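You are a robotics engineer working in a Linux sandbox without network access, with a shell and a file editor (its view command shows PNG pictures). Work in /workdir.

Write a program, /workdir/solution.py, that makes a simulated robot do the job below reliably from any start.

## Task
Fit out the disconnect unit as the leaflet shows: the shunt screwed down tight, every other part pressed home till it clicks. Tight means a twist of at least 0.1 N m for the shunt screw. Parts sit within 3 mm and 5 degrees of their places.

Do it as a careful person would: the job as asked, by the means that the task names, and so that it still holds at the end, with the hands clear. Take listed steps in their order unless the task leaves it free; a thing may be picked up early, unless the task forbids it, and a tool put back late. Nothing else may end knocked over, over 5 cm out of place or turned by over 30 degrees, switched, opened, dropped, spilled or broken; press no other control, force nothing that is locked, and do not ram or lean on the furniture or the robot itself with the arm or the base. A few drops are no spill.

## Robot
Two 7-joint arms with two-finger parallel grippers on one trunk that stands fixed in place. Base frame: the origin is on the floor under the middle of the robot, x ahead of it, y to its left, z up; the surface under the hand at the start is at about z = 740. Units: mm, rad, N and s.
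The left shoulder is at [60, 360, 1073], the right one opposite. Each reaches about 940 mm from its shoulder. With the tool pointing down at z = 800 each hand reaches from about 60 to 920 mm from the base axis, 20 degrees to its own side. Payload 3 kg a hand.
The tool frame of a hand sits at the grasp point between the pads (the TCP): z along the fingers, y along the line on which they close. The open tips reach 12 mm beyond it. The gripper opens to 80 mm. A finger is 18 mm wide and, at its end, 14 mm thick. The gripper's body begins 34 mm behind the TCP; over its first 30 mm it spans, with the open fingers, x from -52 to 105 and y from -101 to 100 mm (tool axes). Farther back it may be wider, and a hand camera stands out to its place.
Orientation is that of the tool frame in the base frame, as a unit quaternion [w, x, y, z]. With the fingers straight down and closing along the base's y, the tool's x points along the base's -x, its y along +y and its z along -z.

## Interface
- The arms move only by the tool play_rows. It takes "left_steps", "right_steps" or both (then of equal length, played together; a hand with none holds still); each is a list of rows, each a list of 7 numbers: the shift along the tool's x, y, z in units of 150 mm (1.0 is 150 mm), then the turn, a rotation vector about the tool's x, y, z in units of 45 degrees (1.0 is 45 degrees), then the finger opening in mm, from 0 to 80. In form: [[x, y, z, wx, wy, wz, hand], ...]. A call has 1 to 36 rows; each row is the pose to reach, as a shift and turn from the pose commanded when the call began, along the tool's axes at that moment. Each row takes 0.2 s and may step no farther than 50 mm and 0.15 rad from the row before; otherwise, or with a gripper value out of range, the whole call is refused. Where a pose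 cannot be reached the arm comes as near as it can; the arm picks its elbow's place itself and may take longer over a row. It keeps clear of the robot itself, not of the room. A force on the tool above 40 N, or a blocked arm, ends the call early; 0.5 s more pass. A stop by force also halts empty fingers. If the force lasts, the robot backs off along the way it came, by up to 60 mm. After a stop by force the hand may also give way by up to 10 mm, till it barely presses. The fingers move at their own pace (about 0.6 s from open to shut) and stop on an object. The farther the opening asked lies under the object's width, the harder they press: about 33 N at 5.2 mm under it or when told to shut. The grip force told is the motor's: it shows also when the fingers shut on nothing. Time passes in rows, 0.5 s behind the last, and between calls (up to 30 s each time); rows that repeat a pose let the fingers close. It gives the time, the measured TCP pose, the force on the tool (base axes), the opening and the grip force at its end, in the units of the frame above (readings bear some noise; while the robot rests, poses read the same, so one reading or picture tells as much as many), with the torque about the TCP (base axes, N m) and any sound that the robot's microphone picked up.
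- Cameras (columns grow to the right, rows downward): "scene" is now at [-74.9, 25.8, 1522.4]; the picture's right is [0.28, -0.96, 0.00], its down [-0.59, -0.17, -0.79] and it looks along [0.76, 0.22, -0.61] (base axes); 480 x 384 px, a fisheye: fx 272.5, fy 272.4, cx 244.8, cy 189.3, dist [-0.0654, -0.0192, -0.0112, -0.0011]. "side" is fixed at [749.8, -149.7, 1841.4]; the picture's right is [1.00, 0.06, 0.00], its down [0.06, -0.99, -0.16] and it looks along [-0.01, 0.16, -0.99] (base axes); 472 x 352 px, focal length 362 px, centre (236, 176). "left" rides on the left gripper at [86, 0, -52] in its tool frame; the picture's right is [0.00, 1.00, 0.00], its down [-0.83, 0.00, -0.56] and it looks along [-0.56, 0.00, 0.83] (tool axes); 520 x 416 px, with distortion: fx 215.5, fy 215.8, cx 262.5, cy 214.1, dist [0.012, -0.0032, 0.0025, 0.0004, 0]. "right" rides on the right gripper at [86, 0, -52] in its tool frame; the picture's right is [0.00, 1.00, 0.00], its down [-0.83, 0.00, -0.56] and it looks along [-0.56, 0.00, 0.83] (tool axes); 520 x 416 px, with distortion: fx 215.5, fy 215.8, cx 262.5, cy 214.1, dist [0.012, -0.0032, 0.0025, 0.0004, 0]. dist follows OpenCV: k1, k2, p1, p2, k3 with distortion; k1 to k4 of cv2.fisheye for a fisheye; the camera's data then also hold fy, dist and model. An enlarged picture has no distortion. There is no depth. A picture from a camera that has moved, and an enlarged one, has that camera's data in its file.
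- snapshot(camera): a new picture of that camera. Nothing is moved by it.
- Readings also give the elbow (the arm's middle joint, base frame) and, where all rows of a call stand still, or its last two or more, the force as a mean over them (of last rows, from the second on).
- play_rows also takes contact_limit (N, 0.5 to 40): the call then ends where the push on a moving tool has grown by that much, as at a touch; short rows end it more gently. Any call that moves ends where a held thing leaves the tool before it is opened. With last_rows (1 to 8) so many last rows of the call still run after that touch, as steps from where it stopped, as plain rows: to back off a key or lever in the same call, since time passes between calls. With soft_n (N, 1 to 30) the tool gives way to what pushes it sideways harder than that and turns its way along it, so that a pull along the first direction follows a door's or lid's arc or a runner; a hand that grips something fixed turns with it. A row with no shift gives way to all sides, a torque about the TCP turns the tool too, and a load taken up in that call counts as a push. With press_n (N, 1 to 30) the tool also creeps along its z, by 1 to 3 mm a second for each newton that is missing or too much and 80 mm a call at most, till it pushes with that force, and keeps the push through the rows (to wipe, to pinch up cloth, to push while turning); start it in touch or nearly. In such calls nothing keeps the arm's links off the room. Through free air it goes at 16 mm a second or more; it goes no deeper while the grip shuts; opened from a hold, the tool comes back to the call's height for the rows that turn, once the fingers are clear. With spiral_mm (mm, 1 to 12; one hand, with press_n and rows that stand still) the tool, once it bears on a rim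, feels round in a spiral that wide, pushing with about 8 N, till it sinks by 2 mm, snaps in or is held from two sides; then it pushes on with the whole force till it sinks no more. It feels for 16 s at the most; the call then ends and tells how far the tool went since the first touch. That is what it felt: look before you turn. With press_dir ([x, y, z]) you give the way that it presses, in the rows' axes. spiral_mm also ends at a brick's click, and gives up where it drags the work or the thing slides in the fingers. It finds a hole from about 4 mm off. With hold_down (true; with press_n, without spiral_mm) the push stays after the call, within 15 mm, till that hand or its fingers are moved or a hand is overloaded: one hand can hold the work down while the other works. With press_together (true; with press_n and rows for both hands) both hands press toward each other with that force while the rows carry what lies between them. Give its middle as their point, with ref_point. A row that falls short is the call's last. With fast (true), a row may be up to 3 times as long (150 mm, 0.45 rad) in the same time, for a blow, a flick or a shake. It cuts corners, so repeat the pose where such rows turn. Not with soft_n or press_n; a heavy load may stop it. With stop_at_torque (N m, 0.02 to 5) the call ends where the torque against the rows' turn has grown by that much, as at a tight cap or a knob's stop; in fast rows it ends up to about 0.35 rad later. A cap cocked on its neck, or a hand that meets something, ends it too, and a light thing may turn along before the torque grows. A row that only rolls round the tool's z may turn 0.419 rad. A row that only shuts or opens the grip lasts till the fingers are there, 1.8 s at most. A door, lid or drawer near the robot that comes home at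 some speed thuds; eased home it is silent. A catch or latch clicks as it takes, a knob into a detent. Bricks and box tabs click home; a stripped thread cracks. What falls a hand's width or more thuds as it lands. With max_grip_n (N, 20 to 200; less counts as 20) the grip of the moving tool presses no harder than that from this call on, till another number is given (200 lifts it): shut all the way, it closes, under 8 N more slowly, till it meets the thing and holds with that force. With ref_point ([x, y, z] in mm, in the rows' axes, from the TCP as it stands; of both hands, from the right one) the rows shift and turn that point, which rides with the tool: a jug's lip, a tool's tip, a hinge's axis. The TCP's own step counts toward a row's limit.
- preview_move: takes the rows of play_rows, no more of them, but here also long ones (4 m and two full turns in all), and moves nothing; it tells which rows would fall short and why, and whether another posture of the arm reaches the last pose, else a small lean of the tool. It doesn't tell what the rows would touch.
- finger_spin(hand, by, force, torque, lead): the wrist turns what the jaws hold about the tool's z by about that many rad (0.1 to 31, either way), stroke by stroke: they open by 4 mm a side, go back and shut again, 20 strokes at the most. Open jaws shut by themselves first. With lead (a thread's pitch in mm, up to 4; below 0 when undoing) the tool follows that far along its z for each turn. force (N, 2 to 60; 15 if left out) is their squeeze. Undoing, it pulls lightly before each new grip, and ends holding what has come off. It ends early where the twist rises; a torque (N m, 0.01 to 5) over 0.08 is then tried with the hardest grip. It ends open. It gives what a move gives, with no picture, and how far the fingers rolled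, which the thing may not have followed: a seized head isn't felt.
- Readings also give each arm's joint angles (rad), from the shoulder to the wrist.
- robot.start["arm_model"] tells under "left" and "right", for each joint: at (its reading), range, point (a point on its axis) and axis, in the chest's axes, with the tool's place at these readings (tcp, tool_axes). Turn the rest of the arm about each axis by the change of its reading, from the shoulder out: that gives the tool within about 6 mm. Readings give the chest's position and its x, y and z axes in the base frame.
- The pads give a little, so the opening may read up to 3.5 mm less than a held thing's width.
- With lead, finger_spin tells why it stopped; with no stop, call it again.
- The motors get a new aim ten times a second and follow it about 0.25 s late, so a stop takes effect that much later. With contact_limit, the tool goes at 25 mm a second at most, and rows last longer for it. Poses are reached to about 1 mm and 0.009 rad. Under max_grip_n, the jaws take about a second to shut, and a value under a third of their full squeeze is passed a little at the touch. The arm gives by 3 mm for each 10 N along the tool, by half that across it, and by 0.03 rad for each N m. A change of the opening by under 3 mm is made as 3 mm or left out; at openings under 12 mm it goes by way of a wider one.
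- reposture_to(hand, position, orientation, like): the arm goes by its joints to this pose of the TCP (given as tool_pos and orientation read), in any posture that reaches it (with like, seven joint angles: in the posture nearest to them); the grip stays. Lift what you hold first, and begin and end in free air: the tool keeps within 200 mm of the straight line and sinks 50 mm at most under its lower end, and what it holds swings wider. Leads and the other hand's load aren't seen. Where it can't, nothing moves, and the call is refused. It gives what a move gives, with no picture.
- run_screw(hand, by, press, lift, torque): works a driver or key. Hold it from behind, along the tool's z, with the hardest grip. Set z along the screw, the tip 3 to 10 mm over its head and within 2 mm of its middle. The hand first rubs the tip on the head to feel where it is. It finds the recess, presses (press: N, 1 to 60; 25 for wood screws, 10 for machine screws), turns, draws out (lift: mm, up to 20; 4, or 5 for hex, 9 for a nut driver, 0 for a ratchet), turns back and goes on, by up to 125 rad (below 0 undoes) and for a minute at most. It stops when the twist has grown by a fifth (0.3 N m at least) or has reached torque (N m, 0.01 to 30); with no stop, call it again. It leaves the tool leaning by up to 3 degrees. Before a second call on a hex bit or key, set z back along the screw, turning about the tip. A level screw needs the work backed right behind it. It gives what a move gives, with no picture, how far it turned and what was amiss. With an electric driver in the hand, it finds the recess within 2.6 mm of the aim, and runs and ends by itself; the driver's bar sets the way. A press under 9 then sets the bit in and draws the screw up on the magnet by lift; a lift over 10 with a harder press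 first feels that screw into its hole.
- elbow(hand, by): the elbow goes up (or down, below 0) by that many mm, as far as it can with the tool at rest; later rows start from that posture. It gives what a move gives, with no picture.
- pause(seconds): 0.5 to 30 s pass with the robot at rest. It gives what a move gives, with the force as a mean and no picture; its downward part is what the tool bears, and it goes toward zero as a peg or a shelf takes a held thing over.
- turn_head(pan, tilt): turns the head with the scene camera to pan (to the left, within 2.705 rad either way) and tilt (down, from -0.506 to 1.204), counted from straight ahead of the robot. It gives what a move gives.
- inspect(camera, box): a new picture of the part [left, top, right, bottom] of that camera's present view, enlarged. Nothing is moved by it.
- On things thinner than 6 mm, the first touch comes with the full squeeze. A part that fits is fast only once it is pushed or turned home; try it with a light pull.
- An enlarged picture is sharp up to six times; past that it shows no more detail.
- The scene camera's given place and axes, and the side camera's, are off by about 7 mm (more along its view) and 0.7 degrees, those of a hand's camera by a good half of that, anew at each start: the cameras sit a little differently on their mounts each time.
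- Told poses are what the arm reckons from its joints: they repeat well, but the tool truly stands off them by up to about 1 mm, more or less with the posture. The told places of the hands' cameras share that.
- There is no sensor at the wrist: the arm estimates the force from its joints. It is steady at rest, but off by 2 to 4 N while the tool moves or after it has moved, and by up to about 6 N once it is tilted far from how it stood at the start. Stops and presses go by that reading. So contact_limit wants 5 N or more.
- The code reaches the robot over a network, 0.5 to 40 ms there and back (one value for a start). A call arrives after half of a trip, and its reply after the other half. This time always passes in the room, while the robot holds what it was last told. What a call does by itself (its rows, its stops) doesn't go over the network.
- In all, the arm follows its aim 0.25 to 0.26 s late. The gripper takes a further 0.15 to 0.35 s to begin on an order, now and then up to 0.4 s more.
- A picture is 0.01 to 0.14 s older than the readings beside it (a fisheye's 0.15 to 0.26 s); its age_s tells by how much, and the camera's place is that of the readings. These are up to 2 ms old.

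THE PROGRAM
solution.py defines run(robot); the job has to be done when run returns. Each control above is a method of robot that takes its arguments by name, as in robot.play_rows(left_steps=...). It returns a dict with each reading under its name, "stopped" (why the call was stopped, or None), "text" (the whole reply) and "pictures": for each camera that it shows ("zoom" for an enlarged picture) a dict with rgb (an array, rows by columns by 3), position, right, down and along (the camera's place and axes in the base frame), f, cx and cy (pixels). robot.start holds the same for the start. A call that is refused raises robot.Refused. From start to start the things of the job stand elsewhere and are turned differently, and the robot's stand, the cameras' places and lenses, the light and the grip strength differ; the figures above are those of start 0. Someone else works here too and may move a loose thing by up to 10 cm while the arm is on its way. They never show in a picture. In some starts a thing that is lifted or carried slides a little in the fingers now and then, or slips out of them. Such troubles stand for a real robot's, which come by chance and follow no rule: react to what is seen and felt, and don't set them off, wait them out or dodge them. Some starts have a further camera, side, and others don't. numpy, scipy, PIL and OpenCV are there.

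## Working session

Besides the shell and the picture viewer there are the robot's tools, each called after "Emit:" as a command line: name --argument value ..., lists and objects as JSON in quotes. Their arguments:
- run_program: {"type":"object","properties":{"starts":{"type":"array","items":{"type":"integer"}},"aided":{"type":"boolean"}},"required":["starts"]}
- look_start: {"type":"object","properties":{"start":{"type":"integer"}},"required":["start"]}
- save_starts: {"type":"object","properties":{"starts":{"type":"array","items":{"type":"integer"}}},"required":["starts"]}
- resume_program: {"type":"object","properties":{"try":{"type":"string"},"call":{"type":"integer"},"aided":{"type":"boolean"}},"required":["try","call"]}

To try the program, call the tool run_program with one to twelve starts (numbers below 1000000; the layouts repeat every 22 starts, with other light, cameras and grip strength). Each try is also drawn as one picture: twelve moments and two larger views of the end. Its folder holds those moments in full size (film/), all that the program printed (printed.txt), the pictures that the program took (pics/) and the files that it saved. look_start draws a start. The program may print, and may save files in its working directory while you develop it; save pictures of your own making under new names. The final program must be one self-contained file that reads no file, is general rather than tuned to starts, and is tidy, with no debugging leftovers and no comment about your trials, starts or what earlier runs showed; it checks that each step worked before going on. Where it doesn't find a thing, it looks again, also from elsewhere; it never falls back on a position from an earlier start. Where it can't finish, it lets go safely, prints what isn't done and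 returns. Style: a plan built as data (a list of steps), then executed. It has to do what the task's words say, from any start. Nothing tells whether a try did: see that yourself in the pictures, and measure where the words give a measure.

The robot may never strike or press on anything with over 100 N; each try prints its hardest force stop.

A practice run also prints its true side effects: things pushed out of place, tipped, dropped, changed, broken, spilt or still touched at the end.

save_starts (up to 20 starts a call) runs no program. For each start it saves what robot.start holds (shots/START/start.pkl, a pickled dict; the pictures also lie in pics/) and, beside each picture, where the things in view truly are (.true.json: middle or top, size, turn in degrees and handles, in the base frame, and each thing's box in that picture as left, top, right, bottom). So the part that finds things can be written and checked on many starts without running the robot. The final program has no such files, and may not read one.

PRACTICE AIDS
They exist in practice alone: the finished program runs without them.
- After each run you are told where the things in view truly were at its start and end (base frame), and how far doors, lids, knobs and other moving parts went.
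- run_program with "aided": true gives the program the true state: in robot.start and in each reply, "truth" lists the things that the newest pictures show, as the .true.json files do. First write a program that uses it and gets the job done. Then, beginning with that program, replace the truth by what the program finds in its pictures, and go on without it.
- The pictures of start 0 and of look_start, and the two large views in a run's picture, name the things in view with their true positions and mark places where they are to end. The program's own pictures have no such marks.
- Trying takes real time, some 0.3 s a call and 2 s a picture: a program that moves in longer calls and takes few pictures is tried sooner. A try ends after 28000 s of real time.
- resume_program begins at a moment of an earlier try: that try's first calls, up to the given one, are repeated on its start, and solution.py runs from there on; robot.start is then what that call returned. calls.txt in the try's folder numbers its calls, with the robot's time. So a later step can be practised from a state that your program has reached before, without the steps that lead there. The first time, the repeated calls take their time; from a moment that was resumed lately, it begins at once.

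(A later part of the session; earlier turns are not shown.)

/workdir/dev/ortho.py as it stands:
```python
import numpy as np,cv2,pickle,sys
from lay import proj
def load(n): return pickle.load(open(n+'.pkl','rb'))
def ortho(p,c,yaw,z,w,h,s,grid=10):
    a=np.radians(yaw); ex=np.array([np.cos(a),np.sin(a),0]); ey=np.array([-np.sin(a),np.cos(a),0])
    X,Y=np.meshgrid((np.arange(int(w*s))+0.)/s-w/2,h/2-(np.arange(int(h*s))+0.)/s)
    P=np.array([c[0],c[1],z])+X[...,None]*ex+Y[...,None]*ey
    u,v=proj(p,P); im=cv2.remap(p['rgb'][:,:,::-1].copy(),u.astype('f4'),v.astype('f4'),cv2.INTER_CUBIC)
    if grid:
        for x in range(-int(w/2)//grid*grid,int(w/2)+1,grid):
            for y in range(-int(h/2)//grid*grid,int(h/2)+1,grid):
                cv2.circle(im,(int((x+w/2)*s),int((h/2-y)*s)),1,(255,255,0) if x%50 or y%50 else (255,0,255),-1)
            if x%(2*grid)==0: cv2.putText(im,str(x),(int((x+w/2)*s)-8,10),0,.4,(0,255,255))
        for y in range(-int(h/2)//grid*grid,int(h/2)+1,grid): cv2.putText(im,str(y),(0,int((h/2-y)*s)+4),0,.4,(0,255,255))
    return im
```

```bash
cd /workdir; ls; cat build.sh; wc -l src/* dev/*.py
```

```text
build.sh
dev
pics
runs
shots
solution.py
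src
start0
view
#!/bin/bash
cd /workdir; cat src/[0-9]*.py > solution.py
for f in "$@"; do cat dev/$f.py >> solution.py; done
python3 -m py_compile solution.py && wc -l solution.py
   70 src/0_head.py
  136 src/1_things.py
  208 src/2_vision.py
  134 src/3_arm.py
  105 dev/fit0.py
   29 dev/g_fing.py
   33 dev/g_parts.py
   32 dev/g_unit.py
   17 dev/g_unit2.py
   31 dev/lay.py
   60 dev/lib0.py
   12 dev/mont.py
   15 dev/ortho.py
   10 dev/summ.py
  892 total
```

```bash
cd /workdir; cat src/0_head.py src/1_things.py
```

```text
"""Fits out the disconnect unit as its leaflet shows.

Things are found by fitting their outlines to the hand cameras' pictures. The job is the list PLAN at the end.
Units: mm, degrees, N. A pose is a 4 x 4 matrix.
"""
import itertools
from collections import namedtuple
from dataclasses import dataclass

import cv2
import numpy as np
from numpy.linalg import inv, norm
from scipy.spatial.transform import Rotation


class Trouble(Exception):
    """A step cannot be finished."""


# ---------------------------------------------------------------- poses

def shift(x=0.0, y=0.0, z=0.0):
    pose = np.eye(4)
    pose[:3, 3] = x, y, z
    return pose


def turn(x=0.0, y=0.0, z=0.0):
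    """The turn by this rotation vector."""
    pose = np.eye(4)
    pose[:3, :3] = cv2.Rodrigues(np.radians([x, y, z], dtype=float))[0]
    return pose


def offset(six):
    return shift(*six[:3]) @ turn(*six[3:6])


def difference(a, b):
    """The shift and turn that lead from pose a to pose b, in the axes of a."""
    step = inv(a) @ b
    return np.r_[step[:3, 3], Rotation.from_matrix(step[:3, :3]).as_rotvec(degrees=True)]


def carry(pose, points):
    return np.asarray(points, float) @ pose[:3, :3].T + pose[:3, 3]


def raised(pose, by):
    return shift(z=by) @ pose


def distance(a, b):
    return norm(a[:3, 3] - b[:3, 3])


def heading(pose):
    """How far the pose's y axis is turned about the vertical."""
    return np.degrees(np.arctan2(-pose[0, 1], pose[1, 1]))


def wrap(angle, middle=0.0):
    return (angle - middle + 180) % 360 - 180 + middle


def pointing(yaw, tilt):
    """Fingers down, turned by yaw, then tilted about their closing line so that the camera rises."""
    return turn(z=yaw) @ turn(y=180 + tilt)


# ---------------------------------------------------------------- what the things look like

# How a colour differs from its surroundings, in red, green and blue.
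TINTS = {"dark": (-1, -1, -1), "white": (1, 1, 1), "orange": (1, -0.2, -0.8), "red": (1, -1, 0), "blue": (-1, 0, 1),
         "yellow": (0.5, 0.5, -1), "copper": (1, -0.8, -0.2), "window": (-1, 0.2, 0.8)}
# The least and greatest hue (degrees) and saturation that a colour may show.
HUES = {"orange": (8, 44, 0.5, 1), "red": (-25, 12, 0.45, 1), "blue": (195, 245, 0.4, 1),
        "yellow": (28, 68, 0.35, 1), "copper": (2, 42, 0.3, 1), "white": (-60, 300, 0, 0.25)}

# A convex piece of a thing. One with no colour only hides other pieces and is in the hand's way.
Solid = namedtuple("Solid", "colour corners")


def ring(width, depth, radius):
    if not radius:
        return np.array([[width, depth], [-width, depth], [-width, -depth], [width, -depth]]) / 2
    angles = (np.arange(4)[:, None] + np.linspace(0, 1, 5)).ravel() * np.pi / 2
    signs = np.repeat([[1, 1], [-1, 1], [-1, -1], [1, -1]], 5, axis=0)
    return signs * (np.array([width, depth]) / 2 - 0.999 * radius) + 0.999 * radius * np.c_[np.cos(angles), np.sin(angles)]


def block(colour, x, y, width, depth, low, high, radius=0.0, bevel=0.0):
    layers = [(low, 0.0), (high - bevel, 0.0)] + [(high, bevel)] * (bevel > 0)
    rings = [(ring(width - 2 * less, depth - 2 * less, radius - less) + (x, y), z) for z, less in dict.fromkeys(layers)]
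    return Solid(colour, np.vstack([np.c_[points, np.full(len(points), z)] for points, z in rings]))


def mark(colour, x, y, width, depth, z, radius=0.0):
    return block(colour, x, y, width, depth, z, z, radius)


def roll(colour, start, end, diameter):
    """A cylinder along x."""
    return Solid(colour, block(colour, 0, 0, diameter, diameter, start, end, diameter / 2).corners[:, [2, 0, 1]])


def relay_socket(colour, x, y):
    slots = [(0, 8, 6.7, 1.7), (0, -8, 1.7, 6.7), (8, 0, 1.7, 6.7), (-8, 0, 1.7, 6.7)]
    return [block(colour, x, y, 31.2, 31.2, 36, 48, 2.5)] + [mark("dark", x + a, y + b, w, d, 48) for a, b, w, d in slots]


def blade_socket(colour, x, y):
    return [block(colour, x, y, 13.3, 34.2, 36, 47, 2)] + [mark("dark", x, y + b, 1.7, 8.5, 47) for b in (-7.3, 7.3)]


def relay(colour):
    return [block(colour, 0, 0, 27.6, 27.6, 2.8, 24.6, 1.8, 0.8), mark("dark", 0, -10.5, 15.8, 2.9, 24.6),
            block(None, 0, 0, 28, 28, 0, 2.8)]


def blade_fuse(colour):
    return [block(colour, 0, 0, 9.2, 29.4, 16.2, 18.6, 0.7), block(colour, 0, 0, 8.4, 27, 0, 16.2, 1)]


@dataclass
class Kind:
    """A kind of thing. Its frame has z up, with the origin under its middle, on the face that it rests on."""
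    solids: list
    colour: str             # a colour that it shows ...
    spot: tuple             # ... at this point
    rest: float = 0.0       # height of the origin over the bench, where it is laid out
    symmetry: int = 180     # the least turn about z after which it looks the same
    foot: float = 0.0       # how far its pins reach under the origin
    grips: tuple = ()       # (yaw of the hand, width between the jaws, best height of the pads)
    side: str = "right"     # the hand that takes it


KINDS = {
    "unit": Kind(
        relay_socket("orange", -86, 30) + relay_socket("white", -40, 30)
        + blade_socket("red", -90, -28) + blade_socket("blue", -60, -28)
        + [mark("white", 27, 37, 56, 17, 45.4, 2), block(None, 27, 37, 56, 17, 36, 45.3)]
        + [mark("dark", 27 + a, 37, 3.2, 3.2, 45.4, 1.6) for a in (-17, 17)]
        + [block("white", 7, -37, 80.2, 26.2, 36, 51.3, 2), block("orange", 86, 0, 32.1, 54.1, 36, 75.3, 3),
           block("white", 12, 0, 62, 21.8, 36, 40.6, 1), block(None, 0, 0, 224, 114, 5, 36),
           block(None, 0, 0, 276, 140, 0, 5), block(None, 0, 0, 268, 24, 5, 32)]
        + [block(None, 12 + a, 0, 16, 22, 40.6, 57) for a in (-22.5, 22.5)],
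        "blue", (-60, -28, 47), symmetry=360),
    "shunt": Kind(
        [block("copper", 0, 0, 71.9, 17.9, 0, 6.6, 0.5), block("dark", 0, 0, 18, 17.6, 6.6, 18.4)]
        + [block("copper", a, 0, 4, 17.9, 6.6, 18.6, 0.3) for a in (-11, 11)],
        "copper", (18, 0, 6.6), grips=((90, 26, 17), (0, 18, 15))),
    "screw": Kind(
        [block("yellow", 0, 0, 10.8, 10.8, 0, 4, 5.4, 0.8)], "yellow", (0, 0, 4), rest=26, symmetry=1, foot=12),
    "cartridge fuse": Kind(
        [roll("white", -13.5, -4, 13.8), roll("white", 4, 13.5, 13.8)],
        "white", (9, 0, 7), rest=31, foot=7, grips=((0, 14, 3),)),
    "resistor": Kind(
        [block("yellow", 0, 0, 50, 14.4, 0.3, 14.3, 1, 0.7)],
        "yellow", (0, 0, 14), rest=18, foot=8, grips=((90, 50, 11), (0, 14, 11)), side="left"),
    "white relay": Kind(relay("white"), "white", (10, 0, 24.6), rest=18, symmetry=360, foot=11,
                        grips=((90, 28, 16), (0, 28, 16)), side="left"),
    "orange relay": Kind(relay("orange"), "orange", (10, 0, 24.6), rest=18, symmetry=360, foot=11,
                         grips=((90, 28, 16), (0, 28, 16)), side="left"),
    "blue fuse": Kind(blade_fuse("blue"), "blue", (0, 0, 18.6), rest=18, foot=10,
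                      grips=((90, 9, 13), (0, 29, 13)), side="left"),
    "red fuse": Kind(blade_fuse("red"), "red", (0, 0, 18.6), rest=18, foot=10,
                     grips=((90, 9, 13), (0, 29, 13)), side="left"),
    "cover": Kind(
        [block("dark", 0, 0, 56, 14, 50, 72, 3, 2), mark("orange", 86, 0, 40.6, 62.6, 50, 2),
         mark("window", 86, 0, 25.2, 47, 50, 1), mark("yellow", -66, -47, 60, 12, 50), block(None, 0, 0, 230, 120, 0, 49.8)],
        "yellow", (-66, -47, 50), symmetry=360, grips=((0, 14, 62), (90, 56, 62)), side="left"),
    "service plug": Kind(
        [block("orange", 0, 0, 34, 56, 0, 10.7, 4, 0.8), block("orange", 0, 0, 13, 46.2, 10.7, 30.2, 3, 2)],
        "orange", (0, 0, 30), rest=26.8, foot=23, grips=((90, 13, 23), (0, 46, 23))),
    "driver": Kind(
        [block("orange", 0, 0, 41.8, 41.8, 116, 219.5, 5.6, 3)],
        "orange", (0, 0, 219), rest=6, symmetry=90, grips=((90, 42, 203), (0, 42, 203))),
}


def hand_boxes(opening):
    """The fingers, the body, its knob, the wrist and the camera, each as two opposite corners in the tool frame."""
    finger = np.array([[[-9, 0, -8], [9, 14, 10]], [[-10, 6, -17], [10, 21, -8]], [[-11, 8, -34], [11, 27, -17]]], float)
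    finger[:, :, 1] += opening / 2
    return np.vstack([finger, np.sort(finger * [1, -1, 1], axis=1),
                      [[[-26, -102, -48], [26, 102, -34]], [[-32, -102, -100], [32, 102, -48]],
                       [[-52, -15, -68], [-26, 15, -34]], [[-60, -60, -270], [60, 60, -100]],
                       [[26, -16, -80], [105, 16, -34]]]])


# The pad, its backing and the slanting link of one finger, as the hand's camera sees them.
FINGER = [("dark", [[8.9, 0, 8.3], [8.9, 8.0, 8.3], [8.9, 8.0, -7], [-8.9, 8.0, -7], [-8.9, 0, -7], [-8.9, 0, 8.3]]),
          ("white", [[8.9, 8.0, 8.3], [8.9, 13, 8.3], [8.9, 13, -7], [8.9, 8.0, -7]]),
          ("white", [[9, 7.2, -7.2], [9, 14.6, -7.2], [10.5, 24.6, -24], [10.5, 16.8, -24]])]


def finger_solids(opening):
    return [Solid(colour, (np.array(corners) + [0, opening / 2, 0]) * [1, sign, 1])
            for sign in (1, -1) for colour, corners in FINGER]


def boxes_of(solids):
    return np.array([[solid.corners.min(0), solid.corners.max(0)] for solid in solids])
```

```bash
cd /workdir; cat src/2_vision.py src/3_arm.py
```

```text
# ---------------------------------------------------------------- seeing

# Points on a thing's outline: in its frame, in the picture, their outward normals there, and their tints.
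Outline = namedtuple("Outline", "points pixels normals tints")
# Solids to be fitted to a picture, and the (pose, boxes) of other things that may hide them.
Sight = namedtuple("Sight", "picture solids screens")


class Picture:
    """An enlarged picture, with the tool's pose and the jaws' opening at the time."""

    def __init__(self, data, arm):
        self.image = cv2.GaussianBlur(data["rgb"].astype(np.float32), (0, 0), 0.8)
        self.focal, self.centre = data["f"], np.array([data["cx"], data["cy"]])
        self.tool, self.opening, self.arm = camera_pose(data) @ inv(arm.told_mount), arm.opening, arm

    @property
    def camera(self):
        return self.tool @ self.arm.mount

    def pixels(self, points):
        """Where points of the camera's frame appear."""
        return self.focal * points[..., :2] / points[..., 2:] + self.centre

    def shows(self, pixels, margin=5):
        return ((pixels > margin) & (pixels < np.array(self.image.shape[1::-1]) - margin)).all(-1)

    def scale(self, point):
        """Pixels for each mm at a point of the base frame."""
        return self.focal / max(carry(inv(self.camera), point)[2], 30)

    def mask(self, colour):
        hue, saturation, value = cv2.split(cv2.cvtColor(self.image / 255, cv2.COLOR_RGB2HSV))
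        hue = wrap(hue, 120)
        low, high, pale, deep = HUES[colour]
        bright = np.median(value) * (1.05 if colour == "white" else 0.35)
        return (hue >= low) & (hue <= high) & (saturation >= pale) & (saturation <= deep) & (value > min(bright, 0.85))


def camera_pose(data):
    pose = shift(*data["position"])
    pose[:3, :3] = Rotation.from_matrix(np.c_[data["right"], data["down"], data["along"]]).as_matrix()
    return pose


def ray_entries(eye, points, boxes):
    """For each ray from the eye through a point, and each box: where it enters (1 is at the point), or infinity."""
    ways = points - eye
    ways = np.where(abs(ways) < 1e-9, 1e-9, ways)[:, None]
    a, b = (boxes[:, 0] - eye) / ways, (boxes[:, 1] - eye) / ways
    first, last = np.minimum(a, b).max(2), np.maximum(a, b).min(2)
    return np.where((first < last) & (last > 0), first, np.inf)


def outline(sight, view, spacing=5.0):
    """The visible outline of the solids; view is their pose in the camera's frame."""
    picture, pieces = sight.picture, []
    for index, solid in enumerate(sight.solids):
        ahead = carry(view, solid.corners)
        if solid.colour is None or ahead[:, 2].min() < 5:
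            continue
        flat = picture.pixels(ahead)
        start = cv2.convexHull(flat.astype(np.float32), returnPoints=False)[:, 0]
        end = np.roll(start, -1)
        sides = flat[end] - flat[start]
        lengths = norm(sides, axis=1) + 1e-9
        count = int(np.clip(lengths.sum() / spacing, 10, 400))
        along = (np.arange(count) + 0.5) / count * lengths.sum()
        k = np.searchsorted(np.cumsum(lengths), along)
        left = ((np.cumsum(lengths)[k] - along) / lengths[k])[:, None]
        pieces.append(np.c_[solid.corners[start[k]] * left + solid.corners[end[k]] * (1 - left),
                            sides[k, ::-1] * [1, -1] / lengths[k, None],
                            np.tile(TINTS[solid.colour] / norm(TINTS[solid.colour]), (count, 1)), np.full(count, index)])
    table = np.vstack(pieces + [np.zeros((0, 9))])
    table = table[picture.shows(picture.pixels(carry(view, table[:, :3])))]
    ahead, normals, owner = carry(view, table[:, :3]), table[:, 3:5], table[:, 8].astype(int)
    boxes = boxes_of(sight.solids)
    bulky = (boxes[:, 1] - boxes[:, 0]).min(1) > 0
    colours = np.array([str(solid.colour) for solid in sight.solids])
    others = bulky & (owner[:, None] != np.arange(len(boxes)))
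    alike = others & bulky[owner, None] & (colours[owner, None] == colours)
    hidden, back = np.zeros(len(table), bool), inv(view)
    for aside in (-2.0, 2.5):
        beside = ahead + np.c_[normals * aside * ahead[:, 2:] / picture.focal, np.zeros(len(table))]
        entries = ray_entries(back[:3, 3], carry(back, beside), boxes)
        hidden |= (others & (entries < 1 - 1.2 / ahead[:, 2:])).any(1) | (aside > 0) & (alike & np.isfinite(entries)).any(1)
        for pose, screen in sight.screens:
            into = inv(pose) @ picture.camera
            hidden |= (ray_entries(into[:3, 3], carry(into, beside), screen) < 1).any(1)
    return Outline(table[~hidden, :3], picture.pixels(ahead[~hidden]), normals[~hidden], table[~hidden, 5:8])


def find_edges(picture, line, reach):
    """The edge of the right tint within reach (pixels) of each point of an outline, and how distinct it is (0 to 1)."""
    steps = np.arange(-reach - 1, reach + 1.01, 0.5)
    profile = 0.0
    for aside in (-1.2, 0.0, 1.2):
        at = (line.pixels + aside * line.normals[:, ::-1] * [1, -1])[:, None] + steps[:, None] * line.normals[:, None]
        colours = cv2.remap(picture.image, at.astype(np.float32), None, cv2.INTER_LINEAR, borderMode=cv2.BORDER_REPLICATE)
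        profile = profile + (colours * line.tints[:, None]).sum(2) / 3
    slope = profile[:, :-2] - profile[:, 2:]
    before, here, after = slope[:, :-2], slope[:, 1:-1], slope[:, 2:]
    merit = np.where((here >= before) & (here >= after), here * np.exp(-0.5 * (steps[2:-2] / reach) ** 2), -1.0)
    best = np.arange(len(merit)), merit.argmax(1)
    bend = np.minimum(before[best] - 2 * here[best] + after[best], -1e-6)
    found = steps[2:-2][best[1]] + 0.25 * np.clip((before[best] - after[best]) / bend, -2, 2)
    return line.pixels + found[:, None] * line.normals, np.clip((here[best] - 2) / 5, 0, 1) * (merit[best] > 0)


def fit(sights, views, spread, reaches=(3, 2, 1.2, 0.7, 0.5), start=None):
    """Adjusts some numbers, expected within spread of zero, till the outlines lie on the pictures' edges.

    views(numbers) gives each sight's pose in its camera's frame. Edges are sought within each of the reaches (mm) in turn.
    Returns the numbers and the share of the outlines that was seen.
    """
    spread = np.maximum(spread, 1e-4)
    numbers, share = np.zeros(len(spread)) if start is None else np.array(start, float), 0.0
    for reach in reaches:
        seen = []
        for index, (sight, view) in enumerate(zip(sights, views(numbers))):
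            line = outline(sight, view)
            if len(line.points):
                scale = sight.picture.focal / np.median(carry(view, line.points)[:, 2])
                seen.append((index, line, scale, *find_edges(sight.picture, line, max(2.0, reach * scale))))
        if sum(len(line.points) for _, line, *_ in seen) < 10:
            return numbers, 0.0

        def misses(values):
            poses = views(values)
            return np.concatenate([((sights[k].picture.pixels(carry(poses[k], line.points)) - edges) * line.normals).sum(1)
                                   / scale for k, line, scale, edges, _ in seen])

        distinct = np.concatenate([weights for *_, weights in seen])
        grain = np.concatenate([np.full(len(weights), 1 / scale) for _, _, scale, _, weights in seen])
        miss = misses(numbers)
        slopes = np.array([misses(numbers + 0.01 * unit) - miss for unit in np.eye(len(numbers))]).T / 0.01
        change = np.zeros(len(numbers))
        for _ in range(6):
            weight = distinct / (1 + ((miss + slopes @ change) / np.maximum(0.3 * reach, 0.5 * grain)) ** 2) / (0.3 + grain) ** 2
            change = np.linalg.solve(slopes.T @ (slopes * weight[:, None]) + np.diag(spread ** -2.0),
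                                     -slopes.T @ (weight * miss) - numbers / spread ** 2)
        numbers = numbers + change
        share = np.mean(distinct * (abs(miss + slopes @ change) < 0.3 + 0.7 * grain))
    return numbers, share


def fit_pose(sights, guess, spread, reaches=(3, 2, 1.2, 0.7, 0.5)):
    """The pose near the guess that suits the pictures best; spread is in the axes of the guess."""
    backs = [inv(sight.picture.camera) @ guess for sight in sights]
    numbers, share = fit(sights, lambda six: [back @ offset(six) for back in backs], spread, reaches)
    return guess @ offset(numbers), share


class Contrast:
    """Tells how well an outline, moved about in a picture, meets edges there within about blur pixels."""

    def __init__(self, picture, blur):
        smooth = cv2.GaussianBlur(picture.image, (0, 0), blur)
        level = smooth.max(2, keepdims=True) + 30
        self.slopes = np.stack([np.gradient(smooth, axis=axis) * blur / level for axis in (1, 0)], 2)
        self.picture = picture

    def rate(self, line, moves):
        if len(line.points) < 8:
            return np.zeros(len(moves))
        every = slice(None, None, 1 + len(line.points) // 150)
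        at = line.pixels[every] + moves[:, None]
        inside = self.picture.shows(at, 1)
        at = np.rint(at * inside[..., None]).astype(int)
        wanted = -line.normals[every, :, None] * line.tints[every, None, :]
        return (np.tanh(np.einsum("mpac,pac->mp", self.slopes[at[..., 1], at[..., 0]], wanted) / 0.06) * inside).mean(1)


def search(sight, kind, attitudes, allowed, keep=6):
    """The likeliest poses of a thing in a picture, best first.

    attitudes: its possible poses when it is at x = y = 0, before a turn about the vertical. allowed tests places (n x 2).
    """
    picture, camera, found = sight.picture, sight.picture.camera, []
    back = inv(camera)
    rows, columns = np.nonzero(picture.mask(kind.colour))
    rays = np.c_[(np.c_[columns, rows] - picture.centre) / picture.focal, np.ones(len(rows))] @ camera[:3, :3].T
    rays, contrast = rays[rays[:, 2] < -0.3], None
    for attitude in attitudes:
        spot = carry(attitude, kind.spot)
        seeds = np.unique(np.rint((camera[:3, 3] + rays * (spot[2] - camera[2, 3]) / rays[:, 2:])[:, :2] / 2), axis=0) * 2
        seeds = seeds[allowed(seeds)]
        radius = max(norm(carry(attitude, solid.corners)[:, :2], axis=1).max() for solid in kind.solids if solid.colour)
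        upright = attitude[2, 2] > 0.99
        yaws = np.arange(0, kind.symmetry if upright else 360, min(10, np.degrees(3.5 / radius)))
        tiles = np.unique(seeds // 50, axis=0, return_inverse=True)[1].ravel()
        for tile in range(tiles.max() + 1 if len(seeds) else 0):
            places = np.c_[seeds[tiles == tile], np.full((tiles == tile).sum(), spot[2])]
            middle = places.mean(0)
            contrast = contrast or Contrast(picture, max(1.0, 1.3 * picture.scale(middle)))
            moves = picture.pixels(carry(back, places)) - picture.pixels(carry(back, middle))
            for yaw in yaws if len(places) > 3 else ():
                about_spot = turn(z=yaw) @ shift(*-spot) @ attitude
                rates = contrast.rate(outline(sight, back @ shift(*middle) @ about_spot, 3), moves)
                found.append((rates.max(), shift(*places[rates.argmax()]) @ about_spot))
    best = []
    for rate, pose in sorted(found, key=lambda entry: -entry[0]):
        if len(best) < keep and rate > 0.2 and all(distance(pose, other) > 8 or kind.symmetry > 1
                                                   and norm(difference(other, pose)[3:]) > 25 for other in best):
            best.append(pose)
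    return best


# ---------------------------------------------------------------- moving

PAD_DEPTH = 1.0         # from the tool point to the middle of the pads
LONGEST_STRETCH = 704   # from shoulder to wrist, a little short of a straight arm


def surface_points(boxes, spacing):
    points = []
    for low, high in boxes:
        grid = np.stack(np.meshgrid(*[np.linspace(a, b, int((b - a) / spacing) + 2) for a, b in zip(low, high)]), -1)
        points.append(grid[((grid == low) | (grid == high)).any(-1)])
    return np.vstack(points)


def clearance(points, columns):
    """The least gap between the points and things standing on the bench, given as (pose, boxes)."""
    least = np.inf
    for pose, boxes in columns:
        if pose[2, 2] < 0.9:
            corners = carry(pose, surface_points(boxes, 1e3))
            pose, boxes = np.eye(4), np.array([[corners.min(0), corners.max(0)]])
        local = carry(inv(pose), points)
        near = ((local < boxes[:, 1].max(0) + 40) & (local > boxes[:, 0].min(0) - [40, 40, np.inf])).all(1)
        if near.any():
            local = local[near, None]
            outside = np.maximum(local - boxes[:, 1], boxes[:, 0] - [0, 0, np.inf] - local)
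            least = min(least, (norm(np.maximum(outside, 0), axis=2) + np.minimum(outside.max(2), 0)).min())
    return min(least, 40.0)


class Arm:
    """One arm with its gripper and camera."""

    def __init__(self, robot, side):
        self.robot, self.side, self.sign = robot, side, 1 if side == "left" else -1
        self.read(robot.start)
        self.aim, self.jaws = self.pose, self.opening
        self.lens = robot.start["pictures"][side]
        self.told_mount = self.mount = inv(self.pose) @ camera_pose(self.lens)
        self.shoulder = (np.array(robot.start["chest position"])
                         + np.array(robot.start["arm_model"][side]["point"][0]) @ np.array(robot.start["chest axes"]))
        self.held = None    # the name of what the jaws hold ...
        self.hold = None    # ... and its pose in the tool frame

    def read(self, reply):
        w, x, y, z = reply[self.side + "_orientation"]
        self.pose = shift(*reply[self.side + "_tool_pos"])
        self.pose[:3, :3] = Rotation.from_quat([x, y, z, w]).as_matrix()
        self.force, self.opening = np.array(reply[self.side + "_wrist_force"]), reply[self.side + "_opening"]
        self.reply = reply
        return reply

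    def yaw(self, pose):
        """The heading of a pose, counted within the range that the wrist can turn through."""
        return wrap(heading(pose), -70 * self.sign)

    def slack(self, pose):
        """How far a pose lies inside what the arm can reach: mm of stretch or degrees of wrist turn, whichever is less."""
        flange = carry(pose, [0, 0, -207]) - self.shoulder
        along = flange @ pose[:3, 2]
        stretch = np.hypot(along, np.sqrt(flange @ flange - along ** 2) - 88)
        twist = self.sign * (np.degrees(np.arctan2(flange[1], flange[0])) - self.yaw(pose))
        return min(LONGEST_STRETCH - stretch, 2 * (204 - twist), 2 * (twist + 110))

    def between(self, start, goal, step):
        """Evenly spaced poses up to the goal, at most step mm and 7.5 degrees apart."""
        yaws = self.yaw(start), self.yaw(goal)
        first = turn(z=-yaws[0]) @ shift(*-start[:3, 3]) @ start
        lean = difference(first, turn(z=-yaws[1]) @ shift(*-goal[:3, 3]) @ goal)[3:]
        count = int(max(distance(start, goal) / step, (abs(yaws[1] - yaws[0]) + norm(lean)) / 7.5)) + 1
        return [shift(*(start[:3, 3] + part * (goal - start)[:3, 3])) @ turn(z=yaws[0] + part * (yaws[1] - yaws[0]))
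                @ first @ turn(*lean * part) for part in np.arange(1, count + 1) / count]

    def play(self, poses, **options):
        """Plays the poses as rows. Returns whether it got through them without a stop."""
        while poses:
            steps = [difference(self.aim, pose) for pose in poses[:36]]
            steps = list(itertools.takewhile(lambda step: norm(step[3:]) < 160, steps))
            rows = [[*map(float, step / [150, 150, 150, 45, 45, 45]), float(self.jaws)] for step in steps]
            self.read(self.robot.play_rows(**{self.side + "_steps": rows}, **options))
            if self.reply["stopped"]:
                self.aim = self.pose
                return False
            self.aim, poses = poses[len(rows) - 1], poses[len(rows):]
        return True

    def move(self, *goals, step=30.0):
        """Moves through free air, in straight lines."""
        poses = [self.aim]
        for goal in goals:
            poses += self.between(poses[-1], goal, step)
        if not self.play(poses[1:]):
            raise Trouble(f"the {self.side} arm was stopped: {self.reply['stopped']}")
        for _ in range(2):
            miss = difference(self.pose, goals[-1])
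            if norm(miss[:3]) < 1.6 and norm(miss[3:]) < 0.8:
                return
            self.aim = self.pose
            self.play(self.between(self.aim, goals[-1], step))
        if distance(self.pose, goals[-1]) > 3:
            self.aim = self.pose
            raise Trouble(f"the {self.side} arm fell short of its goal")

    def set_jaws(self, opening):
        self.jaws = float(np.clip(opening, 0, 80))
        self.play([self.aim] * 2)

    def look(self, points=None, margin=8.0):
        """A picture enlarged on these points of the base frame, or the whole view."""
        size = np.array(self.lens["rgb"].shape[1::-1], float)
        low, high = np.zeros(2), size
        if points is not None:
            ahead = carry(inv(self.pose @ self.mount), np.reshape(points, (-1, 3)))
            depth = np.maximum(ahead[:, 2:], 20)
            pixels = self.lens["f"] * ahead[:, :2] / depth + (self.lens["cx"], self.lens["cy"])
            pad = self.lens["f"] * margin / depth + 3
            low, high = np.clip((pixels - pad).min(0), 0, size), np.clip((pixels + pad).max(0), 0, size)
            half = size * np.clip(((high - low) / size).max(), 1 / 6, 1) / 2
            middle = np.clip((low + high) / 2, half, size - half)
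            low, high = middle - half, middle + half
        reply = self.robot.inspect(camera=self.side, box=[int(round(edge)) for edge in (*low, *high)])
        return Picture(reply["pictures"]["zoom"], self)

    def facing(self, point, away, yaw, tilt):
        """The tool's pose at which its camera looks at the point from so far away."""
        attitude = pointing(yaw, tilt)
        return shift(*(np.array(point) - carry(attitude @ self.mount, [0, 0, away]))) @ attitude

    def body_points(self, opening=None):
        """Points on the fingers and on the rest of the hand, in the tool frame."""
        boxes = hand_boxes(self.jaws if opening is None else opening)
        return surface_points(boxes[:6], 4), surface_points(boxes[6:], 11)
```

```bash
cd /workdir; ls view runs runs/006_start1 | head -150; cat dev/lib0.py dev/mont.py; cat dev/g_fing.py
```

```text
runs:
003_start1
004_start1
005_start1
006_start1
007_start1

runs/006_start1:
c0.pkl
c0.png
c0b.pkl
c0b.png
c1.pkl
c1.png
c1b.pkl
c1b.png
c2.pkl
c2.png
c2b.pkl
c2b.png
calls.txt
d0.pkl
d0.png
d1.pkl
d1.png
d1b.pkl
d1b.png
d2.pkl
d2.png
d3.pkl
d3.png
f0a.pkl
f0a.png
f0b.pkl
f0b.png
f0c.pkl
f0c.png
f0d.pkl
f0d.png
f1a.pkl
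f1a.png
f1b.pkl
f1b.png
f1c.pkl
f1c.png
f1d.pkl
f1d.png
f2a.pkl
f2a.png
f2b.pkl
f2b.png
f2c.pkl
f2c.png
f2d.pkl
f2d.png
f3a.pkl
f3a.png
f3b.pkl
f3b.png
f3c.pkl
f3c.png
f3d.pkl
f3d.png
film
film.png
g0.pkl
g0.png
g20.pkl
g20.png
g50.pkl
g50.png
g80.pkl
g80.png
h0a.pkl
h0a.png
h0b.pkl
h0b.png
h0c.pkl
h0c.png
h0d.pkl
h0d.png
h1a.pkl
h1a.png
h1b.pkl
h1b.png
h1c.pkl
h1c.png
h1d.pkl
h1d.png
h2a.pkl
h2a.png
h2b.pkl
h2b.png
h2c.pkl
h2c.png
h2d.pkl
h2d.png
h3a.pkl
h3a.png
h3b.pkl
h3b.png
h3c.pkl
h3c.png
h3d.pkl
h3d.png
pics
printed.txt
s0.pkl
s0.png
s1.pkl
s1.png
s2.pkl
s2.png
s3.pkl
s3.png
solution.py
u0a.pkl
u0a.png
u0b.pkl
u0b.png
u0c.pkl
u0c.png
u0d.pkl
u0d.png
u1a.pkl
u1a.png
u1b.pkl
u1b.png
u1c.pkl
u1c.png
u1d.pkl
u1d.png
u2a.pkl
u2a.png
u2b.pkl
u2b.png
u2c.pkl
u2c.png
u2d.pkl
u2d.png
u3a.pkl
u3a.png
u3b.pkl
u3b.png
u3c.pkl
u3c.png
u3d.pkl
u3d.png
u4a.pkl
u4a.png
import numpy as np, cv2, pickle, time
from scipy.spatial.transform import Rotation as Rot
np.set_printoptions(precision=2,suppress=True,linewidth=160)
def qR(q): return Rot.from_quat([q[1],q[2],q[3],q[0]]).as_matrix()
def Rz(d): return Rot.from_euler('z',d,degrees=True).as_matrix()
def Ry(d): return Rot.from_euler('y',d,degrees=True).as_matrix()
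def Rx(d): return Rot.from_euler('x',d,degrees=True).as_matrix()
DOWN=np.diag([-1.,1,-1])
class Arm:
    def __init__(s,robot,h):
        s.r=robot; s.h=h; s.read(robot.start); s.cp=s.p.copy(); s.cR=s.R.copy(); s.o=s.open
    def read(s,r):
        h=s.h; s.last=r
        s.p=np.array(r[h+'_tool_pos'],float); s.R=qR(r[h+'_orientation']); s.F=np.array(r[h+'_wrist_force']); s.open=r[h+'_opening']
    def go(s,p,R=None,o=None,step=40,hold=0,v=False,**kw):
        p=np.array(p,float); R=s.cR if R is None else R
        if o is not None: s.o=o
        d=s.cR.T@(p-s.cp); w=Rot.from_matrix(s.cR.T@R).as_rotvec()
        n=int(max(1,np.ceil(np.linalg.norm(d)/step),np.ceil(np.linalg.norm(w)/0.14)))
        rows=[[*(d*k/n/150),*(w*k/n/(np.pi/4)),s.o] for k in range(1,n+1)]
        rows+=[rows[-1]]*hold
        r=s.r.play_rows(**{s.h+'_steps':[[float(x) for x in a] for a in rows]},**kw); s.read(r)
        s.cp,s.cR=p,R
        if v: print(r['text'])
        print(s.h,'t',r['time_s'],'aim',p,'err',s.p-p,np.degrees(Rot.from_matrix(s.R@R.T).as_rotvec()),'F',s.F,'o',s.open,r['stopped'],list(r['pictures']))
        return r
    def shot(s,name,box=None,at=None,zoom=3):
        if at is not None:
            q=s.R.T@(np.array(at)-s.p)-np.array([86,0,-52.])
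            x=q[1]; y=q@[-.8276,0,-.5613]; z=q@[-.5613,0,.8276]
            u=262+215*x/z; v=214+215*y/z
            box=[int(u-260/zoom),int(v-208/zoom),int(u+260/zoom),int(v+208/zoom)]
            box=[max(box[0],0),max(box[1],0),min(box[2],520),min(box[3],416)]
        t=time.time()
        r=s.r.snapshot(camera=s.h) if box is None else s.r.inspect(camera=s.h,box=box)
        p=dict(r['pictures'][s.h if box is None else 'zoom']); p['tp']=s.p; p['tR']=s.R; p['box']=box; p['open']=s.open
        cv2.imwrite(name+'.png',p['rgb'][:,:,::-1]); pickle.dump(p,open(name+'.pkl','wb'))
        print(name,box,p['rgb'].shape,p['f'],p['cx'],p['cy'],p.get('fy'),'%.1fs'%(time.time()-t))
        return p
    def view(s,at,dist,yaw=0,tilt=0,o=None):
        R=Rz(yaw)@Ry(tilt)@DOWN
        cam=np.array(at,float)-dist*(R@[-.5613,0,.8276])
        return s.go(cam-R@[86,0,-52.],R,o)
def truth(robot,name):
    return [t for t in robot.start['truth'] if t['name'].startswith(name)]
def rotv(a,t):
    K=np.array([[0,-a[2],a[1]],[a[2],0,-a[0]],[-a[1],a[0],0]]); return np.eye(3)+np.sin(t)*K+(1-np.cos(t))*K@K
def wrist_dist(p,R,sy):
    c=np.array(p)-207*R[:,2]-np.array([60,sy,1073.]); a=c@R[:,2]; return np.hypot(a,np.sqrt(c@c-a*a)-88)
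def lean(yaw,tilt): return Rz(yaw)@DOWN@Ry(tilt)
def _far(s,p,R,o=None):
    for k in range(3):
        w=Rot.from_matrix(s.cR.T@R).magnitude()
        s.go(p,R,o)
        if np.linalg.norm(s.p-p)>4: print('SHORT',s.last['text'][-300:]); s.cp,s.cR=s.p.copy(),s.R.copy()
        return
def _view2(s,at,dist,yaw,tilt,o=None):
    R=lean(yaw,tilt); cam=np.array(at,float)-dist*(R@[-.5613,0,.8276]); p=cam-R@[86,0,-52.]
    print('wrist',wrist_dist(p,R,360 if s.h=='left' else -360)); _far(s,p,R,o)
Arm.far=_far; Arm.view2=_view2
import sys,cv2,numpy as np
def mont(files,out,cols=3,scale=1):
    ims=[cv2.imread(f) if isinstance(f,str) else f for f in files]
    ims=[cv2.resize(i,None,fx=scale,fy=scale,interpolation=cv2.INTER_CUBIC if scale>1 else cv2.INTER_AREA) for i in ims if i is not None]
    h=max(i.shape[0] for i in ims); w=max(i.shape[1] for i in ims)
    rows=(len(ims)+cols-1)//cols
    M=np.zeros((rows*h,cols*w,3),np.uint8)
    for k,i in enumerate(ims):
        M[k//cols*h:k//cols*h+i.shape[0],k%cols*w:k%cols*w+i.shape[1]]=i
    cv2.imwrite(out,M)
if __name__=='__main__':
    mont(sys.argv[4:],sys.argv[1],int(sys.argv[2]),float(sys.argv[3]))
from g_unit import *
MR,ML=pickle.load(open('mounts.pkl','rb'))
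vs={o:View(R+'g%d'%o) for o in (80,50,20,0)}
off={80:(0,0),50:(936,0),20:(0,751),0:(936,751)}
obs={'pad tip back':{(80,1):(877,253),(50,1):(1694,253),(20,1):(640,1004),(0,1):(1490,1004),(0,-1):(1358,1004),(20,-1):(334,1004),(50,-1):(1150,253),(80,-1):(98,253)},
'metal tip out':{(80,1):(912,253),(50,1):(1731,253),(20,1):(678,1004),(0,1):(1526,1004),(0,-1):(1322,1004),(20,-1):(297,1004),(50,-1):(1113,253),(80,-1):(62,253)},
'pad root back':{(50,1):(1738,362),(20,1):(666,1114),(0,1):(1499,1114),(0,-1):(1353,1114),(20,-1):(317,1114),(50,-1):(1116,362),(80,-1):(42,362)},
'metal root out':{(50,1):(1783,364),(20,1):(710,1116),(0,1):(1545,1116),(0,-1):(1308,1116),(20,-1):(271,1116),(50,-1):(1070,364)},
'knuckle out':{(50,1):(1798,365),(20,1):(724,1117),(0,1):(1561,1117),(0,-1):(1293,1117),(20,-1):(257,1117),(50,-1):(1056,365)},
'knuckle in':{(50,1):(1729,364),(20,1):(657,1116),(0,1):(1491,1116),(0,-1):(1363,1116),(20,-1):(325,1116),(50,-1):(1124,364)},
'elbow out':{(20,1):(883,1275),(0,1):(1697,1275),(0,-1):(1166,1275),(20,-1):(106,1275)},
'elbow in':{(20,1):(797,1275),(0,1):(1611,1275),(0,-1):(1252,1275),(20,-1):(192,1275)},
'far back':{(80,1):(881,446),(50,1):(1696,446),(20,1):(637,1198),(0,1):(1482,1198),(0,-1):(1368,1198),(20,-1):(341,1198),(50,-1):(1152,448),(80,-1):(95,448)},
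'far in':{(80,1):(814,444),(50,1):(1629,445),(20,1):(571,1196),(20,-1):(407,1196),(50,-1):(1220,446),(80,-1):(163,446)},
'low out':{(20,1):(930,1400),(0,1):(1738,1419),(0,-1):(1130,1422),(20,-1):(53,1421)}}
from scipy.optimize import least_squares
for n,ob in obs.items():
    def res(x):
        r=[]
        for (o,s),uv in ob.items():
            v=vs[o]; M=inv(cam(MR,v))@v.tool
            r+=list(v.px(ap(M,np.array([x[0],s*(x[1]+o/2)+x[3],x[2]])))-((np.array(uv)-off[o]+.5)/1.8-.5))
        return r
    r=least_squares(res,[8,8,0,0]); print(n,r.x,np.abs(r.fun).max().round(1))
print(inv(vs[0].tool)@vs[0].told)
from ortho import ortho
def corr(v,P):
    M=cam(P,v); p=dict(v.p); p.update(position=M[:3,3],right=M[:3,0],down=M[:3,1],along=M[:3,2]); return p
mont([ortho(corr(View(R+n),ML),[858,219],-92.5,z,260,140,3) for n,z in (('c2',794),('c0',794))],'../view/m1.png',2)
```

View /workdir/start0/pics/000_scene.png

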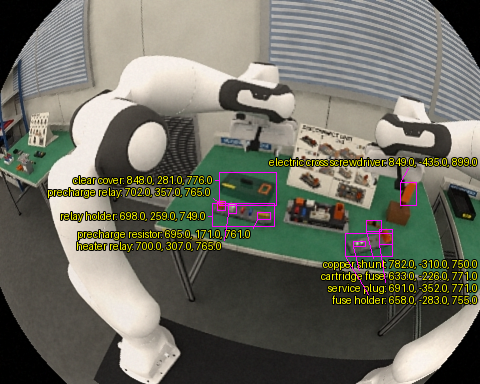

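```bash
cd /workdir; python3 dev/mont.py view/m1.png 3 0.9 start0/pics/000_left.png start0/pics/000_right.png start0/pics/000_side.png runs/006_start1/u0a.png runs/006_start1/g50.png runs/006_start1/d1.png; ls shots/3/pics; python3 -c "
import json
for t in json.load(open('shots/3/pics/000_scene.true.json')): print(t)
" | cut -c1-330
```

```text
000_left.json
000_left.png
000_left.true.json
000_right.json
000_right.png
000_right.true.json
000_scene.json
000_scene.png
000_scene.true.json
000_side.json
000_side.png
000_side.true.json
time_s
things
```

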